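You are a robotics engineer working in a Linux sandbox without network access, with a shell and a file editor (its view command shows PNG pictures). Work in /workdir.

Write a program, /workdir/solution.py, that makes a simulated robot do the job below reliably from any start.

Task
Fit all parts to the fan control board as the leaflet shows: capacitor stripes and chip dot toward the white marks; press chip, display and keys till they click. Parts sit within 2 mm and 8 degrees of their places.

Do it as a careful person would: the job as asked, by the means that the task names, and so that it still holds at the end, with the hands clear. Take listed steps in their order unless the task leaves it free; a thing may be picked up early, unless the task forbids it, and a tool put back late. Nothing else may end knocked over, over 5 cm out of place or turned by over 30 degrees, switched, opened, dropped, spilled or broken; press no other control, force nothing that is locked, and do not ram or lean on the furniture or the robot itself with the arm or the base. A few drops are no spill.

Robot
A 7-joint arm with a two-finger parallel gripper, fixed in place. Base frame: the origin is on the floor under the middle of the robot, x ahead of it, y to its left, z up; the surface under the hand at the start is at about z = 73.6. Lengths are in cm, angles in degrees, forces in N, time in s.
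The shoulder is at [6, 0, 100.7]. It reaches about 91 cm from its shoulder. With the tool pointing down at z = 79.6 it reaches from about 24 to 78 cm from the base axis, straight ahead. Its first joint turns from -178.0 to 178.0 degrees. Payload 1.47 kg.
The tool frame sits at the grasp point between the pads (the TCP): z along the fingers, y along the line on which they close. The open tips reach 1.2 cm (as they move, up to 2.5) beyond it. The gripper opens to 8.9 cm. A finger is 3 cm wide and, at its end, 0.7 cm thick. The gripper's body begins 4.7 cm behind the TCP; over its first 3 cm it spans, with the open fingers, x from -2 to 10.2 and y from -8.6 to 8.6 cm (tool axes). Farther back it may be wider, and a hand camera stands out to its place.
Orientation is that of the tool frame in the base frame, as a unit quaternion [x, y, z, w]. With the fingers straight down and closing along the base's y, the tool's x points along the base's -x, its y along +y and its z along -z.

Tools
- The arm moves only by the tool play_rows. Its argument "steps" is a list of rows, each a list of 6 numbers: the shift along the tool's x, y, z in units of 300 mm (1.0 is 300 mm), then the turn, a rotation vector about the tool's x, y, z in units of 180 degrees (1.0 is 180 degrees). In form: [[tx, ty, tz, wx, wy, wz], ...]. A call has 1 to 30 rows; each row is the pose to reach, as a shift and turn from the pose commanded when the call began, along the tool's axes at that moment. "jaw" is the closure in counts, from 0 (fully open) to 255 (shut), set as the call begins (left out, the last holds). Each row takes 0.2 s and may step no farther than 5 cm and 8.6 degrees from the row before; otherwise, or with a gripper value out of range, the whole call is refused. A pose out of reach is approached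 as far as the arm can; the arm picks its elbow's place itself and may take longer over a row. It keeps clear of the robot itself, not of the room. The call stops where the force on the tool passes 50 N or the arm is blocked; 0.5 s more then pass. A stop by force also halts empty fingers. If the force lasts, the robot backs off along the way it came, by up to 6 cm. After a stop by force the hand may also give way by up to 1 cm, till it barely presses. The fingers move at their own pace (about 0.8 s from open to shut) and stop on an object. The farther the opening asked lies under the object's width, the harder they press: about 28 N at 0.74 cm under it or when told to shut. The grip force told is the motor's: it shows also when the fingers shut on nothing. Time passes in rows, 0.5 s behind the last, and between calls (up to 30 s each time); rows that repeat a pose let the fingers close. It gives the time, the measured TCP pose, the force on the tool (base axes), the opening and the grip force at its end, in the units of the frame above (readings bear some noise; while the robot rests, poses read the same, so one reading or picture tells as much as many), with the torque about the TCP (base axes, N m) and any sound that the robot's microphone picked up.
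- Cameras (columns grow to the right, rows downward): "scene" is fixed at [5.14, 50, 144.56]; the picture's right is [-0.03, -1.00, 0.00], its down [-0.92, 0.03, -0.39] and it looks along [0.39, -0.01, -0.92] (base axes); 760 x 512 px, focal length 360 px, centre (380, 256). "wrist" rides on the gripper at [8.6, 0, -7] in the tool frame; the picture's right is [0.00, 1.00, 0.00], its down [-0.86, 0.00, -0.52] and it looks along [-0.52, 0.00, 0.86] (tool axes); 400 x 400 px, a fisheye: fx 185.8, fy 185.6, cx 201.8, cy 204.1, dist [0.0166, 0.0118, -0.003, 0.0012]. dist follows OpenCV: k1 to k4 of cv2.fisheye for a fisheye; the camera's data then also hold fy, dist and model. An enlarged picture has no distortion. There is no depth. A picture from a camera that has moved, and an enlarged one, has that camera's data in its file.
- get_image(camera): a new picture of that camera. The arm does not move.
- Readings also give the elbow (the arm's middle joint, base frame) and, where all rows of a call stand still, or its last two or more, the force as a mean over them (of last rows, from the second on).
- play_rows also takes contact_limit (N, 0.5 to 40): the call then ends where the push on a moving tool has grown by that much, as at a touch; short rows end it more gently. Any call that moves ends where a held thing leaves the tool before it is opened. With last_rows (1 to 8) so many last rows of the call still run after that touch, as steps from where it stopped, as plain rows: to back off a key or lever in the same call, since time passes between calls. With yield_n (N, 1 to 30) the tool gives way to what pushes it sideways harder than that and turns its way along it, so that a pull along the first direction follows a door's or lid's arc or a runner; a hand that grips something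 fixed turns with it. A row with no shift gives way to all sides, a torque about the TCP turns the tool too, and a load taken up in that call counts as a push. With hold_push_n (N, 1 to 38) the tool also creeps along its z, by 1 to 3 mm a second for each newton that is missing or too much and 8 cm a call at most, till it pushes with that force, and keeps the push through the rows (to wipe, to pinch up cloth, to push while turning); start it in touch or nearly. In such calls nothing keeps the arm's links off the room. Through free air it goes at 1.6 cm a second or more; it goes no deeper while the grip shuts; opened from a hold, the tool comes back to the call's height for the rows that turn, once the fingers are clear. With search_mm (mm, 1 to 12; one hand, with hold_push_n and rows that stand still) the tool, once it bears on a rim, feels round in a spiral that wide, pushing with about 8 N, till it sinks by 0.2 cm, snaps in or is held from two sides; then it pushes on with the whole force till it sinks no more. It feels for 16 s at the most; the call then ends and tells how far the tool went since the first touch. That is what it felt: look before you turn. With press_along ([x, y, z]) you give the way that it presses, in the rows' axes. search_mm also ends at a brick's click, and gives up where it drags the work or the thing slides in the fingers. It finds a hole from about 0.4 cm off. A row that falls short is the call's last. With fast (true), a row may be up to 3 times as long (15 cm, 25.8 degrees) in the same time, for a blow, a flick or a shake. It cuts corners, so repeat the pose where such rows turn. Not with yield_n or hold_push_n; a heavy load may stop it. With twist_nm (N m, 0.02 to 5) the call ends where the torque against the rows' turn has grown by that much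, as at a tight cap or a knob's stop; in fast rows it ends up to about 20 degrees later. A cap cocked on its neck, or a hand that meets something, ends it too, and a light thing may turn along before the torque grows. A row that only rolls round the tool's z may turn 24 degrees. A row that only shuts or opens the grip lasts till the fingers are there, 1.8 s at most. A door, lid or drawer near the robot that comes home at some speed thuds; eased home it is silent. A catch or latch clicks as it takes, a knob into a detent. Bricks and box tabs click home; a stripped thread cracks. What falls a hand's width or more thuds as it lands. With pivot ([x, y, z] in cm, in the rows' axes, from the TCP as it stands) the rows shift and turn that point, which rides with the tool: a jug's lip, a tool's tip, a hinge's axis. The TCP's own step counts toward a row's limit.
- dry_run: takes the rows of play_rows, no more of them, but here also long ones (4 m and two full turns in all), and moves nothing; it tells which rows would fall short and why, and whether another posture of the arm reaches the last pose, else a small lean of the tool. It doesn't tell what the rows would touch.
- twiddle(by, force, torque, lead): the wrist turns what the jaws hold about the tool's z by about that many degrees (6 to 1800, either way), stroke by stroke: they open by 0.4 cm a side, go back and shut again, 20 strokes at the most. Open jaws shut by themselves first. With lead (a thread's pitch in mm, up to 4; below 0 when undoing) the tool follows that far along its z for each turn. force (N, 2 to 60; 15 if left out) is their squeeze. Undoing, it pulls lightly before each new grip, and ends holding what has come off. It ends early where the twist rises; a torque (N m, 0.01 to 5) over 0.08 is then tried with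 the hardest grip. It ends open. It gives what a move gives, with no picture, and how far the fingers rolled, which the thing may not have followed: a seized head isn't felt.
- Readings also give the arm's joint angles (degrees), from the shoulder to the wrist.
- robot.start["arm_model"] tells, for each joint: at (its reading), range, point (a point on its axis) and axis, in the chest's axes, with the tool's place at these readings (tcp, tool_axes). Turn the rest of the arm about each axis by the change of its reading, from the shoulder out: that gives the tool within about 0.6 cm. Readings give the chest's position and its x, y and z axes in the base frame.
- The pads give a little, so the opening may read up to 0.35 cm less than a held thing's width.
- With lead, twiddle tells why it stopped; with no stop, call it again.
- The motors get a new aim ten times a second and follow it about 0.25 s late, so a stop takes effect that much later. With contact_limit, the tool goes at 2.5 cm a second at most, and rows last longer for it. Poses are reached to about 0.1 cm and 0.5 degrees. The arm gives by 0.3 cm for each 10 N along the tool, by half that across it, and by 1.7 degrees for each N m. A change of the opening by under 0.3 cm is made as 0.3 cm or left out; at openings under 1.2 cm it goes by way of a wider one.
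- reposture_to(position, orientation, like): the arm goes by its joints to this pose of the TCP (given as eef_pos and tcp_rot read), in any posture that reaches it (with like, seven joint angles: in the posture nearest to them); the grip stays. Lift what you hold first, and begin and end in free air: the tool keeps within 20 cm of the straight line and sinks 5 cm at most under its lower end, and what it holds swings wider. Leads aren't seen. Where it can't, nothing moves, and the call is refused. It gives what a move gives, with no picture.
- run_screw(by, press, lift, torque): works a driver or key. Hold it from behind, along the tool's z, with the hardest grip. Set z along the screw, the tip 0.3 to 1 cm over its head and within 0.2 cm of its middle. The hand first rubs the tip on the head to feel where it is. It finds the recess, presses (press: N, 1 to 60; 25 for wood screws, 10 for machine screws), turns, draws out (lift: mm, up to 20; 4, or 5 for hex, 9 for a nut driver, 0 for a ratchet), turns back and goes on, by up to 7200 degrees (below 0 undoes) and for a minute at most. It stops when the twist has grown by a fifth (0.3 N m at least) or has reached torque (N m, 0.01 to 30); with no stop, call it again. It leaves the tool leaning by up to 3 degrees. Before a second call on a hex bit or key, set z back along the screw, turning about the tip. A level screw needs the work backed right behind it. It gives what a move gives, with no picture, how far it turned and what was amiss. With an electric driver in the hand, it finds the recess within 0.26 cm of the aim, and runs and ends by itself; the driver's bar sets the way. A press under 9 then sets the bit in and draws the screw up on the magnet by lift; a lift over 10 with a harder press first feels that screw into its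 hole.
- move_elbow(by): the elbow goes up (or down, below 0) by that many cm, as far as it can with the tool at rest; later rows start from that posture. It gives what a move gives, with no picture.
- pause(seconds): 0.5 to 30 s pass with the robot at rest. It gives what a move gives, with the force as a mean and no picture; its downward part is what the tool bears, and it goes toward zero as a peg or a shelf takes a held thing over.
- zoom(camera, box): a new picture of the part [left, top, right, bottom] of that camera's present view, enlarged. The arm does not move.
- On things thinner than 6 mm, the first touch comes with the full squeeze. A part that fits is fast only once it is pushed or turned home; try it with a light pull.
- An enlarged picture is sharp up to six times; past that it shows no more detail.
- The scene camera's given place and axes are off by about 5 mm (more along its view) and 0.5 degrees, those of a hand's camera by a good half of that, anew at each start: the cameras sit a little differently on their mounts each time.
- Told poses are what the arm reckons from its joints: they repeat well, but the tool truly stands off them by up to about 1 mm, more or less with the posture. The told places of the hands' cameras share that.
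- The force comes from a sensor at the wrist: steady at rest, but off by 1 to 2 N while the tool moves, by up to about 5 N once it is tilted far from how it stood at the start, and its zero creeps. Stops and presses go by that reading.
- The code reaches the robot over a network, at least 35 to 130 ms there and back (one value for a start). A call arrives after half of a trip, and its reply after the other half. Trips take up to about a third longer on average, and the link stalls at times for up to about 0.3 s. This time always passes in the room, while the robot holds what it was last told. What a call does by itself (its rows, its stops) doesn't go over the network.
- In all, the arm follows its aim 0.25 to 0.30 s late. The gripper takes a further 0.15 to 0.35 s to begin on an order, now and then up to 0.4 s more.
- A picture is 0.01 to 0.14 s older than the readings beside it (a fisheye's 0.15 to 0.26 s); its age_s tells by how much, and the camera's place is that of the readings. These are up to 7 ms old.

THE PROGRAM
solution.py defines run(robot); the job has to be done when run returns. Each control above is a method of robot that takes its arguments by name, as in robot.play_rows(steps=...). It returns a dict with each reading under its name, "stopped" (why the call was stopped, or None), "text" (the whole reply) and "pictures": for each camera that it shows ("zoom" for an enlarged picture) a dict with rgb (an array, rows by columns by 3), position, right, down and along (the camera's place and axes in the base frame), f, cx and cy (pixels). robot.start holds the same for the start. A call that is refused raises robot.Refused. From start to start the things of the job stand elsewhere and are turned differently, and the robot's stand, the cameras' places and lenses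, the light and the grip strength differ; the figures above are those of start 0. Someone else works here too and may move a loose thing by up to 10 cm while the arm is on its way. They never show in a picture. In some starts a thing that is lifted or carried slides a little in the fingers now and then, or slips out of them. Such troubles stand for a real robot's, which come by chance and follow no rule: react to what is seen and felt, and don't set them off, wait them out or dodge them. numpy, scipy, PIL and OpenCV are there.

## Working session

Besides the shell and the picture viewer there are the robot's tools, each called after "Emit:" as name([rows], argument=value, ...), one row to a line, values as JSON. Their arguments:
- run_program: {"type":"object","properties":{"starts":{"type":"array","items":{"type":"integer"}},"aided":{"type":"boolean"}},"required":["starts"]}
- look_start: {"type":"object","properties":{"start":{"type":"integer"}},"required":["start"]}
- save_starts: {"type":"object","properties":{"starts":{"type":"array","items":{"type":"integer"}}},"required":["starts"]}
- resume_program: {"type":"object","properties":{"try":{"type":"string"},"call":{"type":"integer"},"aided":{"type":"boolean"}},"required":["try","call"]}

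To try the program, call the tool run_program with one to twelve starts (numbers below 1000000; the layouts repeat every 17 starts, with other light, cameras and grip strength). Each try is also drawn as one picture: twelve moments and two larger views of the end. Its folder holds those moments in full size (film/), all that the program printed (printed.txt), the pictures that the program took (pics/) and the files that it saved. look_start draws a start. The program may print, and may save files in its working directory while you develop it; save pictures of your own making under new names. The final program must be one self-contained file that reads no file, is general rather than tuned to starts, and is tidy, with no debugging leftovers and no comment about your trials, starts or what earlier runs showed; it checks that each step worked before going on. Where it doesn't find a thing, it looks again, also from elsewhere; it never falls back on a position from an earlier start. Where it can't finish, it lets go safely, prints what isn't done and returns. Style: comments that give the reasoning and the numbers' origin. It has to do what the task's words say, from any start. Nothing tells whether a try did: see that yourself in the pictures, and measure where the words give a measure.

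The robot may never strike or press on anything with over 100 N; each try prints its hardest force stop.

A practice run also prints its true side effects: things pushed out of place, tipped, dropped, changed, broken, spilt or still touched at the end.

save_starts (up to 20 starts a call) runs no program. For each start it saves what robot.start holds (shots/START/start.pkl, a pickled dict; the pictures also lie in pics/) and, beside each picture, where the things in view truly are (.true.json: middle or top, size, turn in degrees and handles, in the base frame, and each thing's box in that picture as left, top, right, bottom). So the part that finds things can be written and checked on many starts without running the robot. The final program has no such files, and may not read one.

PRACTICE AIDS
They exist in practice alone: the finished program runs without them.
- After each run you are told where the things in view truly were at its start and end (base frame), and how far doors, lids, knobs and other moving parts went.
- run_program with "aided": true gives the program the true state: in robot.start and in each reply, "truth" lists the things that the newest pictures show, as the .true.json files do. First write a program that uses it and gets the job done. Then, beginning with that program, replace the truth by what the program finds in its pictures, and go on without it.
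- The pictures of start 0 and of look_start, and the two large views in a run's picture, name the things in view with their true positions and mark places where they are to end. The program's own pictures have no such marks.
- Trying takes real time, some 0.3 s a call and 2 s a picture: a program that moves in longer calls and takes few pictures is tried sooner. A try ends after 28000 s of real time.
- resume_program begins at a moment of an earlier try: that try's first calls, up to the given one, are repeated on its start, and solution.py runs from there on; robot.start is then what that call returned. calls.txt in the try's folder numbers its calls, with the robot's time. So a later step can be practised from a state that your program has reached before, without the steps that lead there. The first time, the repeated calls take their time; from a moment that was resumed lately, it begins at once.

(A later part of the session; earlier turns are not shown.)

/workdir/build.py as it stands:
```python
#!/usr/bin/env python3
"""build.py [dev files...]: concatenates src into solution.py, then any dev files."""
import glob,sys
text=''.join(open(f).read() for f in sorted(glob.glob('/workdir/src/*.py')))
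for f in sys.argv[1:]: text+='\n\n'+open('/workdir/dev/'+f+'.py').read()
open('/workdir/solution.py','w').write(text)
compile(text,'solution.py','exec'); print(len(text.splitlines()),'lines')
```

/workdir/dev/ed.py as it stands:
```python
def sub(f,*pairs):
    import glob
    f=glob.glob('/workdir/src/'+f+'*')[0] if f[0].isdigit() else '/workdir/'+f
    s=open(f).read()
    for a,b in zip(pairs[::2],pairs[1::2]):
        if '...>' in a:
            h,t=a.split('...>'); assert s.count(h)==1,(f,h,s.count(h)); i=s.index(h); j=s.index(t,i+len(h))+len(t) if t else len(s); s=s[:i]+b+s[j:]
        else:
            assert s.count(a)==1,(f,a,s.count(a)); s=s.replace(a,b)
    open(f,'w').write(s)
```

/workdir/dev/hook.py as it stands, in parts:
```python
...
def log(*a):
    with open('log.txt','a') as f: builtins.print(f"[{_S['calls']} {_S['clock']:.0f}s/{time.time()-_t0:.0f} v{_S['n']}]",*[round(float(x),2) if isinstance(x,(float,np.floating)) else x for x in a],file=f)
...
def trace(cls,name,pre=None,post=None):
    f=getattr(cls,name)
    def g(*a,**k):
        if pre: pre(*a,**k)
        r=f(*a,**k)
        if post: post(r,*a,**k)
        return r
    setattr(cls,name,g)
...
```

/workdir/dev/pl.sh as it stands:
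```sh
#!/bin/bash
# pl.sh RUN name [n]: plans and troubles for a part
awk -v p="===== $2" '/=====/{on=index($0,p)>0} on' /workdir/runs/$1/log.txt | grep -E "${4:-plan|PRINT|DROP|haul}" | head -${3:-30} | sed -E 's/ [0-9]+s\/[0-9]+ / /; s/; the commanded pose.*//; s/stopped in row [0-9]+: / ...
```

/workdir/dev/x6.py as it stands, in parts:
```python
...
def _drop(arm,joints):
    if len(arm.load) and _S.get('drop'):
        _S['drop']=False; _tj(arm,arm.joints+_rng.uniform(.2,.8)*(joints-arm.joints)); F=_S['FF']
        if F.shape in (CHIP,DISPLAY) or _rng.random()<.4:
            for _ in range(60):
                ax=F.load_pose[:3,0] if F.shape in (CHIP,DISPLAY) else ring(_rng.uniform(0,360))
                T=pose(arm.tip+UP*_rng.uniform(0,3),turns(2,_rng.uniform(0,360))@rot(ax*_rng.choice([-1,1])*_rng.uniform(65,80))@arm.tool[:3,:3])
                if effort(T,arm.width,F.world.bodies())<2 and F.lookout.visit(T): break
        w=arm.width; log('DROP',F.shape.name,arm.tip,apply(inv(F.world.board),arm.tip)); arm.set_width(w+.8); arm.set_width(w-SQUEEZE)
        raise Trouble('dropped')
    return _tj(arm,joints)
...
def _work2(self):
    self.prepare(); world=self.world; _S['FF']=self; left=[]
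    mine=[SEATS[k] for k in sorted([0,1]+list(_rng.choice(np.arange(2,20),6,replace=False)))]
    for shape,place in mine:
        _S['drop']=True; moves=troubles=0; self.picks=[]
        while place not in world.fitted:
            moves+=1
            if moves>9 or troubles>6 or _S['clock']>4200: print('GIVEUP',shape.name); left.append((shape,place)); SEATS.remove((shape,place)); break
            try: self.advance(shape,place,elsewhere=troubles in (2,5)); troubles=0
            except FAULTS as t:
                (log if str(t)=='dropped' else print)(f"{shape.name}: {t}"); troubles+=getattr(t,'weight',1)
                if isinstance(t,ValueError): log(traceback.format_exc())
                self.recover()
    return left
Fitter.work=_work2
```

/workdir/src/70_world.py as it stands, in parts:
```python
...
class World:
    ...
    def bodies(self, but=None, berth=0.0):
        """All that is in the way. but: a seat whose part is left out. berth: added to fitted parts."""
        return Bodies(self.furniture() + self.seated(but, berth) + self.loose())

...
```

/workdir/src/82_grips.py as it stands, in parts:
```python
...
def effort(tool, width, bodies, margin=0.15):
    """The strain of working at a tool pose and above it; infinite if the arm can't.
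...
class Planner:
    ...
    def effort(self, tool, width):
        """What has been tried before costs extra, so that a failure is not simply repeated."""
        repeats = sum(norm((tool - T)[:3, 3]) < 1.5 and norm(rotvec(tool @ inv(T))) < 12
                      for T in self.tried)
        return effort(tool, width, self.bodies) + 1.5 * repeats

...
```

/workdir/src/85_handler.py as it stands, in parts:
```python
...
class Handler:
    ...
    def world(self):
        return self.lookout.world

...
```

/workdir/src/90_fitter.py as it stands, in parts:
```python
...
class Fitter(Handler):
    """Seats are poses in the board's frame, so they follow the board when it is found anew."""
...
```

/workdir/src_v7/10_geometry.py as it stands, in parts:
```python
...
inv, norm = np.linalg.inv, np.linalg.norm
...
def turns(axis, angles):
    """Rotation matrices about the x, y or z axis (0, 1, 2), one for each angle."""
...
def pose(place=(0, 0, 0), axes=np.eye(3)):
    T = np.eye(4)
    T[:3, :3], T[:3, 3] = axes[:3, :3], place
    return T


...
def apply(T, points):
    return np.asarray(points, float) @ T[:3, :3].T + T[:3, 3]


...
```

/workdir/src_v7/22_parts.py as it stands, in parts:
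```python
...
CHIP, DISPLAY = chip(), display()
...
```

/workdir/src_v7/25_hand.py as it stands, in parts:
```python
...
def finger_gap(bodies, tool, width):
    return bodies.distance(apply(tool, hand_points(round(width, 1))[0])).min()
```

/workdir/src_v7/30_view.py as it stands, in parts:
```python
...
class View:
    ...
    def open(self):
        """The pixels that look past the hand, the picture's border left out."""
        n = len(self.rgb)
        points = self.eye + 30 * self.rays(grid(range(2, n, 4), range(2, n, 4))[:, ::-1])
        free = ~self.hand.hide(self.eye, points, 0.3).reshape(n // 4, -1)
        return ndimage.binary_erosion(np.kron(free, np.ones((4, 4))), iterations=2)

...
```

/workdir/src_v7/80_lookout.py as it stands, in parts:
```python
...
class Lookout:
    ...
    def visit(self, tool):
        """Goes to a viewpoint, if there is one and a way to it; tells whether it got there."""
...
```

```bash
cd /workdir; ls runs | awk -F_start '$2%17==11' | tr '\n' ' '; dev/pl.sh 040_start113 buzzer 14 "plan|PRINT|lever|draw|confirm"
```

```text
012_start11 014_start28 025_start11 026_start11 026_start28 027_start11 027_start28 028_start11 028_start28 028_start45 028_start62 028_start79 028_start96 029_start45 030_start11 030_start28 030_start45 031_start11 031_start45 032_start11 032_start28 033_start11 033_start28 033_start45 033_start62 033_start79 033_start96 034_start11 034_start28 040_start113 
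```

```bash
cd /workdir && ls -t dev/x*.py; for r in 034_start11 034_start28; do dev/pl.sh $r buzzer 22 "lever|PRINT|draw|confirm|pry|load|twist" | cut -c1-125; echo; done; tail -n +1 dev/x5.py | cut -c1-200 | head -40
```

```text
dev/x6.py
dev/x5.py
dev/x4.py
dev/x3.py
dev/x2.py
dev/x1.py
77 v30] confirm [.02 .05 .] rate .64 T[-.05 -.06 -.03] tilt 0/0 yaw -131
84 v30] draw False .83
89 v31] twist grip 1.88 (180, 5) -124.0
93 v32] confirm [.05 .17 .] rate .62 T[.02 -.04 -.04] tilt 0/0 yaw -120
103 v34] twist 0 [-. -. 4.] 1.67 T[.02 .04 -.04] tilt 0/0 yaw -111 75.8
122 v38] twist 3 [-. -. 5.] 1.76 T[.23 .36 -.21] tilt 0/9 yaw -112 75.8
138 v42] twist 6 [-1. . 5.] 1.76 T[.5 .81 -.12] tilt 0/9 yaw -113 75.9
154 v46] twist 9 [-. . 5.] 1.76 T[.72 1.05 -.23] tilt 0/9 yaw -113 75.8
170 v50] twist 12 [-. -. 5.] 1.76 T[.95 1.41 -.21] tilt 0/9 yaw -114 75.8
186 v54] twist 15 [-. . 5.] 1.76 T[1.12 1.67 -.22] tilt 0/9 yaw -114 75.8
202 v58] twist 18 [-. . 2.] 1.76 T[1.13 1.63 -.3] tilt 0/9 yaw -115 75.8
218 v62] twist 21 [-. . 3.] 1.76 T[1.19 1.73 -.26] tilt 0/9 yaw -116 75.8
234 v66] twist 24 [-. . 2.] 1.76 T[1.22 1.83 -.29] tilt 0/9 yaw -117 75.8
250 v70] twist 27 [. . 1.] 1.76 T[1.3 2. -.31] tilt 0/9 yaw -118 75.8
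268 v72] draw True -.21
271 v72] PRINT buzzer: it slipped out of the fingers

77 v30] confirm [.02 .02 .] rate .63 T[-.04 -.07 .08] tilt 0/0 yaw -35
84 v30] draw False 1.07
89 v31] twist grip 1.91 (180, 5) -130.0
93 v32] confirm [.07 .09 .] rate .59 T[.04 .01 .08] tilt 0/0 yaw -30
103 v34] twist 0 [-. -. 4.] 1.68 T[.08 . .09] tilt 0/0 yaw -23 75.8
123 v38] twist 3 [. -1. 6.] 1.8 T[.15 .09 -.2] tilt 0/12 yaw -17 75.8
139 v42] twist 6 [. -. 5.] 1.8 T[.25 .22 -.19] tilt 0/12 yaw -18 75.8
155 v46] twist 9 [-. -. 5.] 1.8 T[.32 .23 -.24] tilt 0/12 yaw -18 75.8
171 v50] twist 12 [. -. 5.] 1.77 T[.32 .28 -.25] tilt 0/12 yaw -19 75.8
187 v54] twist 15 [-. -. 5.] 1.77 T[.47 .45 -.25] tilt 0/12 yaw -19 75.8
203 v58] twist 18 [. -. 5.] 1.77 T[.57 .61 -.21] tilt 0/12 yaw -20 75.8
219 v62] twist 21 [-. -. 4.] 1.77 T[.71 .79 -.23] tilt 0/12 yaw -21 75.8
235 v66] twist 24 [-. -. 4.] 1.77 T[.94 1.01 -.26] tilt 0/12 yaw -22 75.8
251 v70] twist 27 [-. -. 3.] 1.77 T[1.23 1.32 -.25] tilt 0/12 yaw -23 75.8
269 v72] draw True .14
272 v72] PRINT buzzer: it slipped out of the fingers

_ST=[[[0.9999996735666563, -0.0007353680351914011, 0.00033481402855116074, -0.1896549846194055], [0.0007360360932637919, 0.9999977299646698, -0.001999579049841218, 0.1339406923428299], [-0.00033334284
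def run(robot):
    robot=Spy(robot); arm=Arm(robot); L=Lookout(arm,Eyes(arm))
    L.eyes.error,L.eyes.gains,pads,board,leaflet,table,X=map(np.array,_ST); w=L.world=World(list(pads),board,leaflet,table)
    for s,pl in SEATS[:13]: w.fitted[pl]=(s,pose(pl))
    print('start',arm.joints,arm.tool[:3,3])
    for tried in ([pose()],):
        g,T=Planner(w,Thing(.6,BROWN,X),SEATS[13][1],tried).plan(); goal=above(X@g.tool,HOVER)
    print(arm.route(goal,w.obstacles(),[]))
    note=arm.note
    def n(r): print('  at',r['joint angles'],r['eef_pos'],r['clock'],r.get('stopped'),r['text'][:150]); return note(r)
    arm.note=n
    L.go(goal)
```

```bash
cd /workdir && for v in src_v1 src_v2 src_v3 src_v4 src_v5; do grep -h -A7 -E "def (pry|lever)" $v/*.py | grep -A3 '"""' | grep -v -E "^--|=|^\s*$" | head -7 | cut -c1-130; echo "--"; done; for r in 026_start11 027_start11 028_start11 030_start11 032_start11 033_start11; do echo "# $r"; dev/pl.sh $r buzzer 40 "." | grep -v -E "id |board|plan|confirm|=====|REFUSED" | awk 'NR%4==2' | head -5 | cut -c1-110; done
```

```text
--
--
--
        """For a part that sticks in the foam: a grip with the tips on the foam, the pose to set
        it down in, and the angle by which the hand has room to tip it over.
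        Tipped along the slits and toward the middle of the pad, it moves the pad least.
        """
        """Tips the held part over, bearing on the pad with 10 N. Held flat, it has to follow."""
        for angle in [0] + [turn / 11] * 11:
            if arm.width > self.grip.width - 0.25:
--
        """For a part that sticks in the foam: a grip with the tips on the foam, and the angle by
        which the hand has room to tip it over.
        Tipped along the slits and toward the middle of the pad, it moves the pad least.
        """
        """Tips the held part over, bearing on the pad with 10 N. Held flat, it has to follow."""
        for angle in [0] + [turn / 11] * 11:
            if arm.width > self.grip.width - 0.25:
--
# 026_start11
85 v30] draw True 1.15
123 v36] pry [-. -. 6.] [-12. 5. -.] 21.7 1.67 T[.03 .06 .09] tilt 0/0 y
135 v39] pry [-1. -1. 5.] [-21. -3. -1.] 22.8 .0 T[.79 1.93 .03] tilt 0/21 y
151 v42] draw True .59
try: _run(Spy(robot))
# 027_start11
86 v30] lever 1.93 44 [1. . .]
109 v33] draw True .28
145 v39] pry [-. -1. 5.] [-18. 7. 1.] 28.1 1.67 T[-.12 -.06 -.03] tilt 0/0 yaw -10
160 v41] draw True .11
try: _run(Spy(robot))
# 028_start11
86 v30] lever 25.8 44 [-.71 -.71 -.]
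107 v34] play_rows heard None stopped the held thing left the tool
117 v35] Traceback (most recent call last):
File "solution.py", line 2664, in run
File "solution.py", line 2651, in work
# 030_start11
# 032_start11
85 v30] twist room [35, 50] -1 50
97 v34] twist -21 [-. -. 9.] [-12. 3. 3.] 1.67 T[-.09 -.04 .04] tilt 0/0 yaw -121 -54.0
109 v38] twist -50 [-. -. 10.] [-1. 8. 10.] 1.67 T[-.13 -.07 .02] tilt 0/1 yaw -121 -82.0
File "solution.py", line 2845, in run
left = Fitter(Lookout(arm, Eyes(arm))).work()
# 033_start11
85 v30] tow [-5.62 -5.69 -.] [-.28 .03 -.35] 1.67
121 v35] twist 2 [-. -. 7.] 1.67 T[.21 -.16 .] tilt 0/2 yaw -112 75.8
153 v39] twist 6 [-. -. 7.] 1.67 T[.27 -.3 .01] tilt 0/2 yaw -112 75.8
177 v42] twist 9 [. 1. 9.] .0 T[1.22 -.79 .04] tilt 0/14 yaw -117 75.8
File "solution.py", line 2845, in run
```

```bash
cd /workdir && python3 - <<'EOF'
s=open('dev/x6.py').read()
s=s.replace("""        if F.shape in (CHIP,DISPLAY) or _rng.random()<.4:""","""        if _rng.random()<.4:
            for _ in range(30):
                p=apply(F.world.board,[_rng.choice([-15.3,15.3]),_rng.uniform(-6,6),4.5])
                T=pose(p,turns(2,_rng.uniform(0,360))@arm.tool[:3,:3])
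                if effort(T,arm.width,F.world.bodies())<2 and F.lookout.visit(T): break
        elif F.shape in (CHIP,DISPLAY) or _rng.random()<.4:""")
s=s.replace("Fitter.work=_work2","if _N>=1000: Fitter.work=_work2").replace("_S['clock']>4200","_S['clock']>3300")
s+="""
trace(Handler,'sweep',lambda s,T,w:log('  sweep',apply(inv(s.world.board),T[:3,3]),w@s.world.board[:3,:3]),lambda r,s,T,w:log('  swept',norm((s.arm.tool-T)[:2,3])))
"""
open('dev/x6.py','w').write(s)
EOF
python3 build.py && python3 dev/lint.py; python3 build.py hook x6; cd dev; timeout 500 python3 p8.py "range(4)" | cut -c1-300
```

```text
2859 lines
unused ['_', '__init__', 'run', 'weight']
undefined set()
long [(2344, 108)]
3007 lines
029_start34 0 n20 23s: 
020_start1 1 n20 25s: 
020_start2 2 n20 16s: 
029_start37 3 n20 22s: chip t180 [-11.   -8.1  -2.9] >t180d c1.8 >t180d c0.7 >t180d c0.7 >t70d c2.9 seat c1.5
```

```bash
cd /workdir/dev && cat > e11.py <<'EOF'
from ed import sub
sub('82','(0.0, 0.7, 2.4) if self.tried','(0.0, 0.7, 1.2, 2.4) if self.tried',
'''                gap = min(finger_gap(bodies, T, 0) for bodies, T in zip([self.bodies] + 4 * [walls], tools))
''','''                gap = min(finger_gap(self.bodies, tool, 0), *(finger_gap(walls, T, 0) for T in tools))
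''')
EOF
python3 e11.py; timeout 500 python3 p8.py "range(3,9)" chip displ | cut -c1-250; cd ..; python3 build.py hook x6; cp -r src src_v8
```

```text
029_start37 3 n2 1s: displa t0 [-28.8 -14.2  -1. ] seat c0.9 | chip t180 [-11.   -8.1  -2.9] >t180d c1.8 >t70d c3.0 seat c1.3
021_start4 4 n2 0s: displa t0 [-4.3  0.2  0.8] seat c1.0 | chip t90 [5.4 0.3 0.7] >t25 c2.0 seat c1.3
029_start39 5 n2 4s: displa t0 [-15.4  -7.6  -2.4] >t0 c1.4 seat c0.9 | chip t90 [-22.9  -4.4  -1.1] >t25 c1.8 seat c1.3
029_start40 6 n2 0s: displa t0 [-10.1   2.3   0.8] seat c1.0 | chip t90 [-0.7  2.3  1.9] >t70 c0.7 seat c1.3
029_start41 7 n2 1s: displa t90 [-23.1  -8.   -0.9] >t25 c1.4 seat c0.9 | chip t90 [ -9.1 -11.1  -1.3] >t70 c0.7 seat c1.3
029_start42 8 n2 0s: displa t0 [-21.4  -8.7  -1. ] seat c0.9 | chip t180 [-20.9  -3.6  -1.5] >t70 c3.2 seat c1.3
3007 lines
```

Emit:
run_program(starts=[126,127,128,129,131,132,1000,1001,1002,1003,1004,1005], aided=true)

```text
start 126: the program ran to its end; ended at 4295 s after 3530 calls; force stops 0; side effects: none; picture: runs/041_start126/film.png
truly, at the start (base frame, cm): fan control board middle [44.5, 37.4, 75.7], turned -50.0 degrees; round buzzer middle [7.7, 52.7, 74.5], turned -126.0 degrees; terminal strip middle [19.9, 56.6, 75.6], turned -48.0 degrees; blue relay middle [24.0, 60.2, 75.6], turned -48.0 degrees; blue relay middle [27.5, 56.2, 75.6], turned -48.0 degrees; blue relay middle [31.0, 52.3, 75.6], turned -48.0 degrees; small purple capacitor middle [62.3, 17.0, 75.9], turned 132.0 degrees; small purple capacitor middle [65.8, 13.1, 75.9], turned -48.0 degrees; tall brown capacitor middle [38.5, 13.5, 74.5], turned 110.0 degrees; tall brown capacitor middle [58.8, 21.0, 76.2], turned 132.0 degrees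; yellow filter capacitor middle [12.9, 59.6, 74.3], turned 111.0 degrees; copper choke middle [38.7, 67.5, 74.5], turned -142.0 degrees; finned board cooler middle [71.4, 23.0, 74.5], turned 130.0 degrees; grey motor capacitor middle [83.6, 27.9, 74.4], turned -107.0 degrees; small transformer middle [14.6, 44.5, 75.4], turned -22.0 degrees; long chip middle [27.0, 48.7, 75.2], turned -48.0 degrees
truly, at the end (base frame, cm): fan control board middle [44.4, 37.4, 75.7], turned -51.0 degrees; round buzzer middle [40.8, 36.1, 77.3], turned -51.0 degrees; terminal strip middle [40.7, 47.6, 77.4], turned -51.0 degrees; blue relay middle [37.9, 45.4, 77.4], turned -51.0 degrees; blue relay middle [40.1, 42.7, 77.4], turned -51.0 degrees; blue relay middle [42.3, 39.9, 77.4], turned -51.0 degrees; small purple capacitor middle [48.8, 31.9, 77.7], turned -51.0 degrees; small purple capacitor middle [50.8, 29.5, 77.7], turned -53.0 degrees; tall brown capacitor middle [44.4, 37.0, 78.0], turned -51.0 degrees; tall brown capacitor middle [46.6, 34.3, 78.0], turned -51.0 degrees; yellow filter capacitor middle [43.2, 44.5, 77.6], turned -51.0 degrees; copper choke middle [45.5, 41.8, 77.6], turned 127.0 degrees; finned board cooler middle [50.8, 35.1, 77.9], turned 129.0 degrees; grey motor capacitor middle [53.6, 31.7, 77.9], turned 128.0 degrees; small transformer middle [48.0, 38.6, 78.1], turned -51.0 degrees; long chip middle [38.2, 39.3, 77.5], turned -51.0 degrees
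white key: stopped on the way (the held thing left the tool; the commanded pose is now the measured one)
white key: stopped on the way (the held thing left the tool; the commanded pose is now the measured one)
white key: stopped on the way (the held thing left the tool; the commanded pose is now the measured one)
white key: stopped on the way (the held thing left the tool; the commanded pose is now the measured one)
white key: it is nowhere in sight
white key: it is nowhere in sight
white key: it is nowhere in sight
GIVEUP white key
choke: it is not where it was seen
grey capacitor: stopped on the way (the held thing left the tool; the commanded pose is now the measured one)
Not fitted: white key

start 127: the program ran to its end; ended at 2365 s after 1655 calls; force stops 0; side effects: none; picture: runs/041_start127/film.png
truly, at the start (base frame, cm): fan control board middle [41.0, 47.7, 75.8], turned -40.0 degrees; round buzzer middle [4.2, 65.2, 74.5], turned 154.0 degrees; terminal strip middle [15.2, 65.9, 75.7], turned -40.0 degrees; blue relay middle [18.6, 70.0, 75.7], turned -40.0 degrees; blue relay middle [22.7, 66.6, 75.7], turned -40.0 degrees; blue relay middle [26.8, 63.2, 75.7], turned -40.0 degrees; small purple capacitor middle [62.8, 32.9, 75.9], turned 140.0 degrees; small purple capacitor middle [66.9, 29.5, 75.9], turned -40.0 degrees; tall brown capacitor middle [31.3, 26.7, 74.6], turned 180.0 degrees; tall brown capacitor middle [58.8, 36.3, 76.2], turned 140.0 degrees; yellow filter capacitor middle [24.3, 52.2, 74.3], turned 170.0 degrees; copper choke middle [14.2, 74.1, 74.5], turned -122.0 degrees; finned board cooler middle [45.7, 24.0, 74.6], turned -31.0 degrees; grey motor capacitor middle [42.3, 65.5, 74.5], turned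 -41.0 degrees; small transformer middle [27.1, 79.9, 75.4], turned -68.0 degrees; long chip middle [23.3, 59.1, 75.2], turned -40.0 degrees
truly, at the end (base frame, cm): fan control board middle [41.1, 47.7, 75.8], turned -40.0 degrees; round buzzer middle [37.8, 45.7, 77.3], turned -40.0 degrees; terminal strip middle [35.5, 57.1, 77.5], turned 140.0 degrees; blue relay middle [33.2, 54.4, 77.5], turned -40.0 degrees; blue relay middle [35.8, 52.1, 77.5], turned -40.0 degrees; blue relay middle [38.5, 49.9, 77.5], turned -40.0 degrees; small purple capacitor middle [48.9, 41.2, 77.7], turned -39.0 degrees; small purple capacitor middle [46.5, 43.2, 77.7], turned -39.0 degrees; tall brown capacitor middle [41.1, 47.4, 78.0], turned -40.0 degrees; tall brown capacitor middle [43.8, 45.2, 78.0], turned -40.0 degrees; yellow filter capacitor middle [38.5, 54.5, 77.7], turned 141.0 degrees; copper choke middle [41.3, 52.2, 77.7], turned -37.0 degrees; finned board cooler middle [47.8, 46.8, 78.0], turned 140.0 degrees; grey motor capacitor middle [51.2, 43.9, 77.9], turned -40.0 degrees; small transformer middle [44.4, 49.7, 78.1], turned -40.0 degrees; long chip middle [34.6, 48.4, 77.5], turned -40.0 degrees
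All parts are fitted.

start 128: the program ran to its end; ended at 1860 s after 1265 calls; force stops 0; side effects: none; picture: runs/041_start128/film.png
truly, at the start (base frame, cm): fan control board middle [40.6, 5.9, 76.1], turned -9.0 degrees; round buzzer middle [34.8, 48.3, 74.9], turned -86.0 degrees; terminal strip middle [40.9, 35.4, 76.0], turned -89.0 degrees; blue relay middle [46.3, 35.5, 76.1], turned -89.0 degrees; blue relay middle [46.4, 30.2, 76.1], turned -89.0 degrees; blue relay middle [46.5, 24.9, 76.1], turned -89.0 degrees; small purple capacitor middle [47.4, -22.2, 76.3], turned 91.0 degrees; small purple capacitor middle [47.5, -27.5, 76.3], turned -89.0 degrees; tall brown capacitor middle [31.1, -37.6, 75.0], turned 45.0 degrees; tall brown capacitor middle [47.3, -16.9, 76.6], turned 91.0 degrees; yellow filter capacitor middle [44.9, 46.4, 74.7], turned -61.0 degrees; copper choke middle [36.9, 39.8, 74.9], turned -14.0 degrees; finned board cooler middle [40.8, -36.7, 74.9], turned -150.0 degrees; grey motor capacitor middle [59.1, -19.1, 74.8], turned -47.0 degrees; small transformer middle [57.0, 44.8, 75.8], turned -145.0 degrees; long chip middle [41.1, 24.8, 75.6], turned -89.0 degrees
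truly, at the end (base frame, cm): fan control board middle [40.5, 5.9, 76.1], turned -9.0 degrees; round buzzer middle [38.8, 2.5, 77.7], turned -9.0 degrees; terminal strip middle [31.0, 11.1, 77.8], turned 171.0 degrees; blue relay middle [33.8, 7.0, 77.9], turned -9.0 degrees; blue relay middle [37.3, 6.5, 77.9], turned -9.0 degrees; blue relay middle [30.4, 7.6, 77.9], turned -9.0 degrees; small purple capacitor middle [50.6, 4.3, 78.1], turned -9.0 degrees; small purple capacitor middle [47.5, 4.8, 78.1], turned -10.0 degrees; tall brown capacitor middle [40.8, 5.7, 78.4], turned -10.0 degrees; tall brown capacitor middle [44.3, 5.1, 78.4], turned -9.0 degrees; yellow filter capacitor middle [34.9, 10.5, 78.0], turned -9.0 degrees; copper choke middle [38.4, 9.9, 78.0], turned 171.0 degrees; finned board cooler middle [46.9, 8.5, 78.3], turned 171.0 degrees; grey motor capacitor middle [51.2, 7.8, 78.3], turned 170.0 degrees; small transformer middle [42.4, 9.3, 78.5], turned -9.0 degrees; long chip middle [34.6, 3.2, 77.9], turned -9.0 degrees
All parts are fitted.

start 129: the program ran to its end; ended at 3043 s after 2136 calls; force stops 0; side effects: none; picture: runs/041_start129/film.png
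truly, at the start (base frame, cm): fan control board middle [37.2, 45.8, 76.2], turned -46.0 degrees; round buzzer middle [1.5, 71.4, 74.9], turned -166.0 degrees; terminal strip middle [12.2, 65.9, 76.1], turned -45.0 degrees; blue relay middle [16.0, 69.7, 76.1], turned -45.0 degrees; blue relay middle [19.7, 65.9, 76.1], turned -45.0 degrees; blue relay middle [23.4, 62.1, 76.1], turned -45.0 degrees; small purple capacitor middle [55.2, 30.0, 76.3], turned -79.0 degrees; small purple capacitor middle [60.3, 24.8, 76.3], turned -45.0 degrees; tall brown capacitor middle [38.9, 26.2, 75.0], turned -96.0 degrees; tall brown capacitor middle [52.8, 32.4, 76.6], turned 135.0 degrees; yellow filter capacitor middle [24.4, 81.3, 74.7], turned 50.0 degrees; copper choke middle [14.6, 76.8, 74.9], turned -174.0 degrees; finned board cooler middle [63.1, 11.9, 75.0], turned 121.0 degrees; grey motor capacitor middle [44.4, 13.6, 74.9], turned -149.0 degrees; small transformer middle [8.4, 52.5, 75.8], turned -125.0 degrees; long chip middle [19.6, 58.3, 75.6], turned -45.0 degrees
truly, at the end (base frame, cm): fan control board middle [37.2, 45.9, 76.2], turned -46.0 degrees; round buzzer middle [33.8, 44.2, 77.7], turned 137.0 degrees; terminal strip middle [32.7, 55.8, 77.9], turned 134.0 degrees; blue relay middle [32.5, 50.8, 77.9], turned -46.0 degrees; blue relay middle [35.0, 48.3, 77.9], turned -46.0 degrees; blue relay middle [30.1, 53.3, 77.9], turned -46.0 degrees; small purple capacitor middle [44.3, 38.5, 78.1], turned -42.0 degrees; small purple capacitor middle [42.2, 40.7, 78.1], turned -42.0 degrees; tall brown capacitor middle [37.3, 45.5, 78.4], turned -49.0 degrees; tall brown capacitor middle [39.7, 43.0, 78.4], turned -45.0 degrees; yellow filter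 capacitor middle [35.5, 52.9, 78.1], turned 134.0 degrees; copper choke middle [38.0, 50.3, 78.1], turned -47.0 degrees; finned board cooler middle [43.8, 44.2, 78.4], turned 133.0 degrees; grey motor capacitor middle [46.9, 41.0, 78.3], turned 134.0 degrees; small transformer middle [40.7, 47.4, 78.5], turned -46.0 degrees; long chip middle [30.9, 47.3, 77.9], turned -46.0 degrees
purple capacitor: it slipped out of the fingers
purple capacitor: it is not where it was seen
purple capacitor: no free way leads there
purple capacitor: no free way leads there
purple capacitor: it sticks in the foam
yellow capacitor: stopped on the way (the held thing left the tool; the commanded pose is now the measured one)
All parts are fitted.

start 131: the program ran to its end; ended at 9833 s after 8382 calls; force stops 0; side effects: none; picture: runs/041_start131/film.png
truly, at the start (base frame, cm): fan control board middle [52.6, 8.4, 75.6], turned -96.0 degrees; round buzzer middle [56.6, 43.3, 75.3], turned 112.0 degrees; terminal strip middle [45.9, 39.7, 75.5], turned -87.0 degrees; blue relay middle [51.3, 39.9, 75.5], turned -87.0 degrees; blue relay middle [51.6, 34.7, 75.5], turned -87.0 degrees; blue relay middle [51.9, 29.4, 75.5], turned -87.0 degrees; small purple capacitor middle [54.2, -17.7, 75.7], turned 93.0 degrees; small purple capacitor middle [54.5, -23.0, 75.7], turned -87.0 degrees; tall brown capacitor middle [54.9, -30.6, 74.4], turned -28.0 degrees; tall brown capacitor middle [54.0, -12.4, 76.0], turned 93.0 degrees; yellow filter capacitor middle [57.3, 29.0, 75.8], turned 25.0 degrees; copper choke middle [51.6, 48.0, 74.3], turned 86.0 degrees; finned board cooler middle [70.8, -21.1, 74.4], turned -28.0 degrees; grey motor capacitor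 middle [45.9, -32.1, 74.3], turned 148.0 degrees; small transformer middle [64.0, 39.5, 75.2], turned -152.0 degrees; long chip middle [46.5, 29.1, 75.0], turned -87.0 degrees
truly, at the end (base frame, cm): fan control board middle [52.6, 8.4, 75.6], turned -96.0 degrees; round buzzer middle [49.2, 10.0, 77.1], turned -96.0 degrees; terminal strip middle [57.3, 18.3, 77.3], turned 84.0 degrees; blue relay middle [53.7, 18.7, 77.3], turned -96.0 degrees; blue relay middle [53.0, 11.7, 77.3], turned -96.0 degrees; blue relay middle [53.4, 15.2, 77.3], turned -96.0 degrees; small purple capacitor middle [51.9, 1.3, 77.5], turned -97.0 degrees; small purple capacitor middle [51.5, -1.8, 77.5], turned -96.0 degrees; tall brown capacitor middle [52.4, 8.1, 77.8], turned -93.0 degrees; tall brown capacitor middle [52.0, 4.6, 77.8], turned -96.0 degrees; yellow filter capacitor middle [37.3, 17.6, 74.7], turned 42.0 degrees; copper choke middle [56.5, 10.7, 77.5], turned 84.0 degrees; finned board cooler middle [55.6, 2.2, 77.8], turned 84.0 degrees; grey motor capacitor middle [55.1, -2.2, 77.7], turned 83.0 degrees; small transformer middle [56.0, 6.7, 77.9], turned -96.0 degrees; long chip middle [38.7, 19.0, 74.0], turned -78.0 degrees
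chip: the fingers missed it
chip: the fingers missed it
chip: the fingers missed it
chip: the fingers missed it
chip: the fingers missed it
chip: the fingers missed it
chip: the fingers missed it
chip: it slipped out of the fingers
chip: the fingers missed it
chip: after pressing, its top is -0.51 cm off
GIVEUP chip
buzzer: it sticks in the foam
yellow capacitor: it sticks in the foam
yellow capacitor: it does not go into its holes
yellow capacitor: stopped on the way down (stopped in row 3: the force on the tool changed by as much as was asked; the commanded pose now lies on the row's line, as far along as the tool got)
yellow capacitor: it does not go into its holes
yellow capacitor: stopped on the way down (stopped in row 3: the force on the tool changed by as much as was asked; the commanded pose now lies on the row's line, as far along as the tool got)
yellow capacitor: stopped on the way down (stopped in row 2: the force on the tool changed by as much as was asked; the commanded pose now lies on the row's line, as far along as the tool got)
yellow capacitor: stopped on the way down (stopped in row 3: the force on the tool changed by as much as was asked; the commanded pose now lies on the row's line, as far along as the tool got)
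yellow capacitor: the fingers missed it
yellow capacitor: it slipped out of the fingers
yellow capacitor: it is nowhere in sight
yellow capacitor: stopped on the way down (stopped in row 2: the force on the tool changed by as much as was asked; the commanded pose now lies on the row's line, as far along as the tool got)
yellow capacitor: it is not where it was seen
yellow capacitor: it is not where it was seen
GIVEUP yellow capacitor
Not fitted: chip, yellow capacitor

start 132: the program ran to its end; ended at 2969 s after 2037 calls; force stops 0; side effects: none; picture: runs/041_start132/film.png
truly, at the start (base frame, cm): fan control board middle [47.1, 2.3, 75.7], turned -104.0 degrees; round buzzer middle [38.4, 42.8, 74.4], turned -99.0 degrees; terminal strip middle [42.5, 34.5, 75.6], turned -92.0 degrees; blue relay middle [47.9, 34.3, 75.6], turned -92.0 degrees; blue relay middle [47.8, 29.0, 75.6], turned -92.0 degrees; blue relay middle [47.6, 23.7, 75.6], turned -92.0 degrees; small purple capacitor middle [46.1, -21.5, 75.8], turned -58.0 degrees; small purple capacitor middle [45.9, -28.7, 75.8], turned -92.0 degrees; tall brown capacitor middle [39.0, -33.4, 74.5], turned -3.0 degrees; tall brown capacitor middle [46.2, -18.1, 76.1], turned 88.0 degrees; yellow filter capacitor middle [60.3, 34.5, 74.2], turned -74.0 degrees; copper choke middle [43.0, 42.4, 74.5], turned 86.0 degrees; finned board cooler middle [51.2, -35.8, 74.5], turned -30.0 degrees; grey motor capacitor middle [31.6, -2.9, 74.4], turned -19.0 degrees; small transformer middle [55.3, 43.1, 75.3], turned -16.0 degrees; long chip middle [42.2, 23.9, 75.1], turned -92.0 degrees
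truly, at the end (base frame, cm): fan control board middle [47.2, 2.3, 75.7], turned -104.0 degrees; round buzzer middle [43.9, 4.3, 77.2], turned -104.0 degrees; terminal strip middle [53.1, 11.4, 77.4], turned 76.0 degrees; blue relay middle [48.0, 5.5, 77.4], turned -104.0 degrees; blue relay middle [48.8, 8.9, 77.4], turned -104.0 degrees; blue relay middle [49.7, 12.3, 77.4], turned -104.0 degrees; small purple capacitor middle [45.4, -4.5, 77.6], turned -101.0 degrees; small purple capacitor middle [44.7, -7.6, 77.6], turned -104.0 degrees; tall brown capacitor middle [46.9, 2.1, 77.9], turned -104.0 degrees; tall brown capacitor middle [46.0, -1.3, 77.9], turned -105.0 degrees; yellow filter capacitor middle [52.2, 7.6, 77.6], turned 76.0 degrees; copper choke middle [51.3, 4.1, 77.6], turned 77.0 degrees; finned board cooler middle [49.3, -4.2, 77.9], turned 76.0 degrees; grey motor capacitor middle [48.2, -8.4, 77.8], turned 76.0 degrees; small transformer middle [50.3, 0.2, 78.0], turned -104.0 degrees; long chip middle [45.0, 8.4, 77.4], turned -104.0 degrees
purple capacitor: it sticks in the foam
purple capacitor: it does not go into its holes
purple capacitor: it is not where it was seen
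brown capacitor: it is not where it was seen
All parts are fitted.

start 1000: the program ran to its end; ended at 3497 s after 2813 calls; force stops 0; side effects: cb choke on the floor; picture: runs/041_start1000/film.png
truly, at the start (base frame, cm): fan control board middle [44.4, 9.7, 76.2], turned 2.0 degrees; round buzzer middle [52.2, 49.6, 74.9], turned -141.0 degrees; terminal strip middle [45.6, 39.2, 76.1], turned -91.0 degrees; blue relay middle [51.0, 39.1, 76.1], turned -91.0 degrees; blue relay middle [50.9, 33.8, 76.1], turned -91.0 degrees; blue relay middle [50.8, 28.5, 76.1], turned -91.0 degrees; small purple capacitor middle [50.2, -18.6, 76.3], turned 89.0 degrees; small purple capacitor middle [50.2, -23.9, 76.3], turned -91.0 degrees; tall brown capacitor middle [36.5, -30.9, 75.0], turned 20.0 degrees; tall brown capacitor middle [50.3, -13.3, 76.6], turned 89.0 degrees; yellow filter capacitor middle [35.9, 29.5, 74.8], turned -90.0 degrees; copper choke middle [47.0, 45.3, 74.9], turned 84.0 degrees; finned board cooler middle [30.4, -24.0, 75.0], turned 178.0 degrees; grey motor capacitor middle [45.5, -7.8, 74.9], turned 160.0 degrees; small transformer middle [34.2, 47.0, 75.8], turned -63.0 degrees; long chip middle [45.4, 28.6, 75.6], turned -91.0 degrees
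truly, at the end (base frame, cm): fan control board middle [44.4, 9.7, 76.2], turned 2.0 degrees; round buzzer middle [52.2, 49.6, 74.9], turned -141.0 degrees; terminal strip middle [45.6, 39.2, 76.1], turned -91.0 degrees; blue relay middle [41.2, 9.6, 77.9], turned 2.0 degrees; blue relay middle [37.7, 9.4, 77.9], turned 2.0 degrees; blue relay middle [41.1, 54.8, 75.2], turned 160.0 degrees; small purple capacitor middle [51.5, 10.0, 78.1], turned 3.0 degrees; tall brown capacitor middle [48.3, 9.7, 78.4], turned 0.0 degrees; yellow filter capacitor middle [35.9, 29.5, 74.8], turned -89.0 degrees; finned board cooler middle [30.3, -24.0, 75.0], turned -180.0 degrees; grey motor capacitor middle [45.5, -7.8, 74.9], turned 160.0 degrees; small transformer middle [34.2, 47.0, 75.8], turned -63.0 degrees; long chip middle [39.2, 5.9, 77.9], turned 2.0 degrees; two-digit display middle [34.3, 5.7, 78.1], turned 2.0 degrees; cream key cap middle [55.1, 6.5, 78.4], turned -175.0 degrees; blue work t-shirt middle [76.9, 48.1, 78.5], its own corners (two of the hem, then the upper outer ends) [[88.6, 41.2, 74.4], [77.5, 48.3, 74.3], [80.0, 61.1, 74.3], [77.7, 36.9, 74.3]], the middle of its top edge [65.2, 51.4, 74.5], 14% lying open
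choke: it is nowhere in sight
choke: it is nowhere in sight
GIVEUP choke
Not fitted: choke

start 1001: the program ran to its end; ended at 3293 s after 2537 calls; force stops 0; side effects: none; picture: runs/041_start1001/film.png
truly, at the start (base frame, cm): fan control board middle [42.8, 44.1, 76.3], turned -41.0 degrees; round buzzer middle [32.7, 77.3, 75.1], turned 55.0 degrees; terminal strip middle [18.7, 63.0, 76.2], turned -43.0 degrees; blue relay middle [22.4, 66.9, 76.3], turned -43.0 degrees; blue relay middle [26.2, 63.3, 76.3], turned -43.0 degrees; blue relay middle [30.1, 59.7, 76.3], turned -43.0 degrees; small purple capacitor middle [64.8, 27.8, 76.5], turned 137.0 degrees; small purple capacitor middle [68.6, 24.2, 76.5], turned -43.0 degrees; tall brown capacitor middle [41.8, 28.0, 75.1], turned 61.0 degrees; tall brown capacitor middle [60.9, 31.4, 76.8], turned 137.0 degrees; yellow filter capacitor middle [8.7, 63.3, 74.9], turned 93.0 degrees; copper choke middle [29.3, 76.5, 75.1], turned 145.0 degrees; finned board cooler middle [71.7, 14.4, 75.1], turned 82.0 degrees; grey motor capacitor middle [79.1, 33.6, 75.0], turned -136.0 degrees; small transformer middle [17.4, 78.0, 76.0], turned -34.0 degrees; long chip middle [26.5, 55.8, 75.8], turned -43.0 degrees
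truly, at the end (base frame, cm): fan control board middle [42.8, 44.1, 76.3], turned -41.0 degrees; round buzzer middle [32.7, 77.3, 75.1], turned 55.0 degrees; terminal strip middle [18.7, 63.0, 76.2], turned -42.0 degrees; blue relay middle [30.2, 53.9, 75.3], turned -136.0 degrees; blue relay middle [26.1, 38.2, 75.4], turned -3.0 degrees; blue relay middle [40.3, 46.3, 78.1], turned -41.0 degrees; small purple capacitor middle [64.8, 27.8, 76.5], turned 137.0 degrees; small purple capacitor middle [68.6, 24.2, 76.5], turned -43.0 degrees; tall brown capacitor middle [42.9, 43.7, 78.6], turned -40.0 degrees; tall brown capacitor middle [45.5, 41.4, 78.6], turned -41.0 degrees; yellow filter capacitor middle [8.7, 63.3, 74.9], turned 93.0 degrees; copper choke middle [29.3, 76.5, 75.1], turned 145.0 degrees; finned board cooler middle [49.5, 42.9, 78.5], turned 139.0 degrees; grey motor capacitor middle [79.1, 33.6, 75.0], turned -136.0 degrees; small transformer middle [17.4, 78.0, 76.0], turned -34.0 degrees; long chip middle [36.4, 45.0, 78.1], turned -41.0 degrees
display: no grip suits it
relay: it slipped out of the fingers
brown capacitor: it does not go into its holes
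All parts are fitted.

start 1002: the program ran to its end; ended at 2250 s after 1662 calls; force stops 0; side effects: none; picture: runs/041_start1002/film.png
truly, at the start (base frame, cm): fan control board middle [46.3, 5.6, 75.3], turned 73.0 degrees; round buzzer middle [35.5, 21.9, 74.1], turned 39.0 degrees; terminal strip middle [49.5, 37.2, 75.2], turned -97.0 degrees; blue relay middle [54.9, 36.6, 75.3], turned -97.0 degrees; blue relay middle [54.3, 31.3, 75.3], turned -97.0 degrees; blue relay middle [53.7, 26.1, 75.3], turned -97.0 degrees; small purple capacitor middle [48.2, -20.7, 75.5], turned 83.0 degrees; small purple capacitor middle [47.6, -26.0, 75.5], turned -97.0 degrees; tall brown capacitor middle [32.0, -0.1, 74.2], turned 176.0 degrees; tall brown capacitor middle [48.8, -15.5, 75.8], turned 83.0 degrees; yellow filter capacitor middle [38.3, 27.9, 74.2], turned -157.0 degrees; copper choke middle [58.4, 19.8, 74.1], turned -1.0 degrees; finned board cooler middle [63.9, -33.6, 74.1], turned -97.0 degrees; grey motor capacitor middle [43.1, -32.4, 74.0], turned -153.0 degrees; small transformer middle [48.3, 50.0, 75.0], turned 129.0 degrees; long chip middle [48.3, 26.7, 74.8], turned -97.0 degrees
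truly, at the end (base frame, cm): fan control board middle [46.2, 5.5, 75.3], turned 73.0 degrees; round buzzer middle [49.3, 3.3, 76.9], turned 73.0 degrees; terminal strip middle [49.5, 37.3, 75.2], turned -95.0 degrees; blue relay middle [54.9, 36.6, 75.3], turned -97.0 degrees; blue relay middle [44.2, -1.0, 77.1], turned 73.0 degrees; blue relay middle [53.6, 26.1, 75.3], turned -97.0 degrees; small purple capacitor middle [48.2, -20.7, 75.5], turned 83.0 degrees; small purple capacitor middle [47.6, -26.0, 75.5], turned -97.0 degrees; tall brown capacitor middle [46.5, 5.8, 77.6], turned 73.0 degrees; tall brown capacitor middle [48.8, -15.5, 75.8], turned 83.0 degrees; yellow filter capacitor middle [38.2, 27.9, 74.2], turned -157.0 degrees; copper choke middle [42.0, 4.0, 77.2], turned 75.0 degrees; finned board cooler middle [44.5, 12.1, 77.5], turned 74.0 degrees; grey motor capacitor middle [45.8, 16.4, 77.5], turned -107.0 degrees; small transformer middle [48.3, 50.0, 75.0], turned 129.0 degrees; long chip middle [48.1, -0.7, 77.1], turned 73.0 degrees
All parts are fitted.

start 1003: the program ran to its end; ended at 2292 s after 1752 calls; force stops 0; side effects: none; picture: runs/041_start1003/film.png
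truly, at the start (base frame, cm): fan control board middle [32.2, 42.2, 76.1], turned -42.0 degrees; round buzzer middle [31.3, 75.0, 74.8], turned 57.0 degrees; terminal strip middle [9.1, 63.5, 76.0], turned -47.0 degrees; blue relay middle [13.1, 67.2, 76.0], turned -47.0 degrees; blue relay middle [16.7, 63.3, 76.0], turned -47.0 degrees; blue relay middle [20.3, 59.5, 76.0], turned -47.0 degrees; small purple capacitor middle [52.7, 25.2, 76.2], turned 133.0 degrees; small purple capacitor middle [56.3, 21.4, 76.2], turned -47.0 degrees; tall brown capacitor middle [65.1, 29.3, 74.9], turned -155.0 degrees; tall brown capacitor middle [49.0, 29.1, 76.5], turned 133.0 degrees; yellow filter capacitor middle [7.1, 48.4, 74.6], turned 148.0 degrees; copper choke middle [25.2, 76.8, 74.8], turned -120.0 degrees; finned board cooler middle [25.1, 28.9, 74.9], turned 30.0 degrees; grey motor capacitor middle [35.4, 54.4, 74.8], turned 142.0 degrees; small transformer middle [7.8, 74.4, 75.7], turned -84.0 degrees; long chip middle [16.4, 55.7, 75.5], turned -47.0 degrees
truly, at the end (base frame, cm): fan control board middle [32.2, 42.2, 76.1], turned -42.0 degrees; round buzzer middle [31.3, 75.0, 74.8], turned 57.0 degrees; terminal strip middle [27.0, 51.8, 77.8], turned 138.0 degrees; blue relay middle [13.2, 67.1, 76.0], turned -47.0 degrees; blue relay middle [16.8, 63.3, 76.0], turned -47.0 degrees; blue relay middle [29.8, 44.4, 77.8], turned -42.0 degrees; small purple capacitor middle [52.7, 25.2, 76.2], turned 133.0 degrees; small purple capacitor middle [56.3, 21.4, 76.2], turned -47.0 degrees; tall brown capacitor middle [65.1, 29.3, 74.9], turned -155.0 degrees; tall brown capacitor middle [49.0, 29.1, 76.5], turned 133.0 degrees; yellow filter capacitor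 middle [7.1, 48.4, 74.6], turned 148.0 degrees; copper choke middle [25.2, 76.8, 74.8], turned -120.0 degrees; finned board cooler middle [38.9, 41.0, 78.3], turned 136.0 degrees; grey motor capacitor middle [35.4, 54.4, 74.8], turned 142.0 degrees; small transformer middle [35.6, 44.0, 78.4], turned -43.0 degrees; long chip middle [25.8, 43.2, 77.8], turned -42.0 degrees
white key: the fingers missed it
cooler: stopped on the way (the held thing left the tool; the commanded pose is now the measured one)
All parts are fitted.

start 1004: the program ran to its end; ended at 3342 s after 2728 calls; force stops 0; side effects: none; picture: runs/041_start1004/film.png
truly, at the start (base frame, cm): fan control board middle [35.9, 45.8, 76.4], turned -45.0 degrees; round buzzer middle [25.9, 76.7, 75.1], turned 140.0 degrees; terminal strip middle [10.7, 65.9, 76.3], turned -43.0 degrees; blue relay middle [14.4, 69.8, 76.3], turned -43.0 degrees; blue relay middle [18.3, 66.2, 76.3], turned -43.0 degrees; blue relay middle [22.1, 62.6, 76.3], turned -43.0 degrees; small purple capacitor middle [56.7, 30.6, 76.5], turned 137.0 degrees; small purple capacitor middle [60.6, 27.0, 76.5], turned -43.0 degrees; tall brown capacitor middle [33.7, 30.9, 75.2], turned -14.0 degrees; tall brown capacitor middle [52.8, 34.2, 76.8], turned 137.0 degrees; yellow filter capacitor middle [-1.9, 62.2, 74.9], turned 1.0 degrees; copper choke middle [32.0, 65.8, 75.2], turned -131.0 degrees; finned board cooler middle [26.9, 25.2, 75.2], turned 154.0 degrees; grey motor capacitor middle [49.6, 48.3, 75.1], turned -113.0 degrees; small transformer middle [4.3, 70.7, 76.0], turned 164.0 degrees; long chip middle [18.5, 58.6, 75.8], turned -43.0 degrees
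truly, at the end (base frame, cm): fan control board middle [35.9, 45.8, 76.4], turned -46.0 degrees; round buzzer middle [25.9, 76.7, 75.1], turned 140.0 degrees; terminal strip middle [10.7, 65.9, 76.3], turned -43.0 degrees; blue relay middle [14.4, 69.8, 76.3], turned -43.0 degrees; blue relay middle [18.3, 66.2, 76.3], turned -43.0 degrees; blue relay middle [22.2, 62.6, 76.3], turned -43.0 degrees; small purple capacitor middle [48.8, 36.6, 75.0], turned -136.0 degrees; small purple capacitor middle [60.6, 27.0, 76.5], turned -43.0 degrees; tall brown capacitor middle [33.7, 30.9, 75.2], turned -14.0 degrees; tall brown capacitor middle [52.8, 34.2, 76.8], turned 137.0 degrees; yellow filter capacitor middle [-1.9, 62.2, 74.9], turned 1.0 degrees; copper choke middle [32.0, 65.8, 75.2], turned -131.0 degrees; finned board cooler middle [26.9, 25.2, 75.2], turned 154.0 degrees; grey motor capacitor middle [49.6, 48.3, 75.1], turned -113.0 degrees; small transformer middle [4.3, 70.7, 76.0], turned 164.0 degrees; long chip middle [29.6, 47.1, 78.1], turned -46.0 degrees
white key: the fingers can neither grip it nor push it clear
purple capacitor: stopped on the way down (stopped in row 3: the force on the tool changed by as much as was asked; the commanded pose now lies on the row's line, as far along as the tool got)
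GIVEUP purple capacitor
GIVEUP transformer
Not fitted: purple capacitor, transformer

start 1005: the program ran to its end; ended at 2843 s after 2154 calls; force stops 1, the hardest at 50 N; side effects: none; picture: runs/041_start1005/film.png
truly, at the start (base frame, cm): fan control board middle [50.9, 11.1, 76.5], turned -80.0 degrees; round buzzer middle [55.7, 50.9, 75.3], turned -30.0 degrees; terminal strip middle [45.5, 42.7, 76.4], turned -87.0 degrees; blue relay middle [50.9, 43.0, 76.5], turned -87.0 degrees; blue relay middle [51.2, 37.7, 76.5], turned -87.0 degrees; blue relay middle [51.5, 32.4, 76.5], turned -87.0 degrees; small purple capacitor middle [54.0, -14.6, 76.7], turned 93.0 degrees; small purple capacitor middle [54.3, -19.9, 76.7], turned -87.0 degrees; tall brown capacitor middle [74.0, -16.5, 75.4], turned -13.0 degrees; tall brown capacitor middle [53.7, -9.3, 77.0], turned 93.0 degrees; yellow filter capacitor middle [33.8, 47.1, 75.1], turned 116.0 degrees; copper choke middle [53.3, 56.7, 75.3], turned 15.0 degrees; finned board cooler middle [33.2, -11.4, 75.3], turned -113.0 degrees; grey motor capacitor middle [65.4, -32.2, 75.2], turned -49.0 degrees; small transformer middle [45.7, 51.3, 76.2], turned 76.0 degrees; long chip middle [46.1, 32.1, 76.0], turned -87.0 degrees
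truly, at the end (base frame, cm): fan control board middle [51.2, 9.7, 76.5], turned -78.0 degrees; round buzzer middle [47.4, 10.1, 78.1], turned -78.0 degrees; terminal strip middle [45.5, 42.7, 76.4], turned -87.0 degrees; blue relay middle [50.9, 43.0, 76.5], turned -87.0 degrees; blue relay middle [50.6, 13.0, 78.3], turned -78.0 degrees; blue relay middle [59.7, -4.1, 75.6], turned 92.0 degrees; small purple capacitor middle [54.3, -14.8, 76.7], turned 95.0 degrees; small purple capacitor middle [54.7, -20.1, 76.7], turned -85.0 degrees; tall brown capacitor middle [74.0, -16.5, 75.4], turned -13.0 degrees; tall brown capacitor middle [53.9, -9.5, 77.0], turned 95.0 degrees; yellow filter capacitor middle [53.4, 16.6, 78.4], turned 102.0 degrees; copper choke middle [53.3, 56.7, 75.3], turned 15.0 degrees; finned board cooler middle [33.2, -11.4, 75.3], turned -113.0 degrees; grey motor capacitor middle [56.9, 0.5, 78.7], turned -78.0 degrees; small transformer middle [55.0, 9.2, 78.9], turned -78.0 degrees; long chip middle [46.6, 14.2, 78.3], turned -78.0 degrees
chip: it slipped out of the fingers
white key: it is not where it was seen
white key: it is not where it was seen
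All parts are fitted.
```

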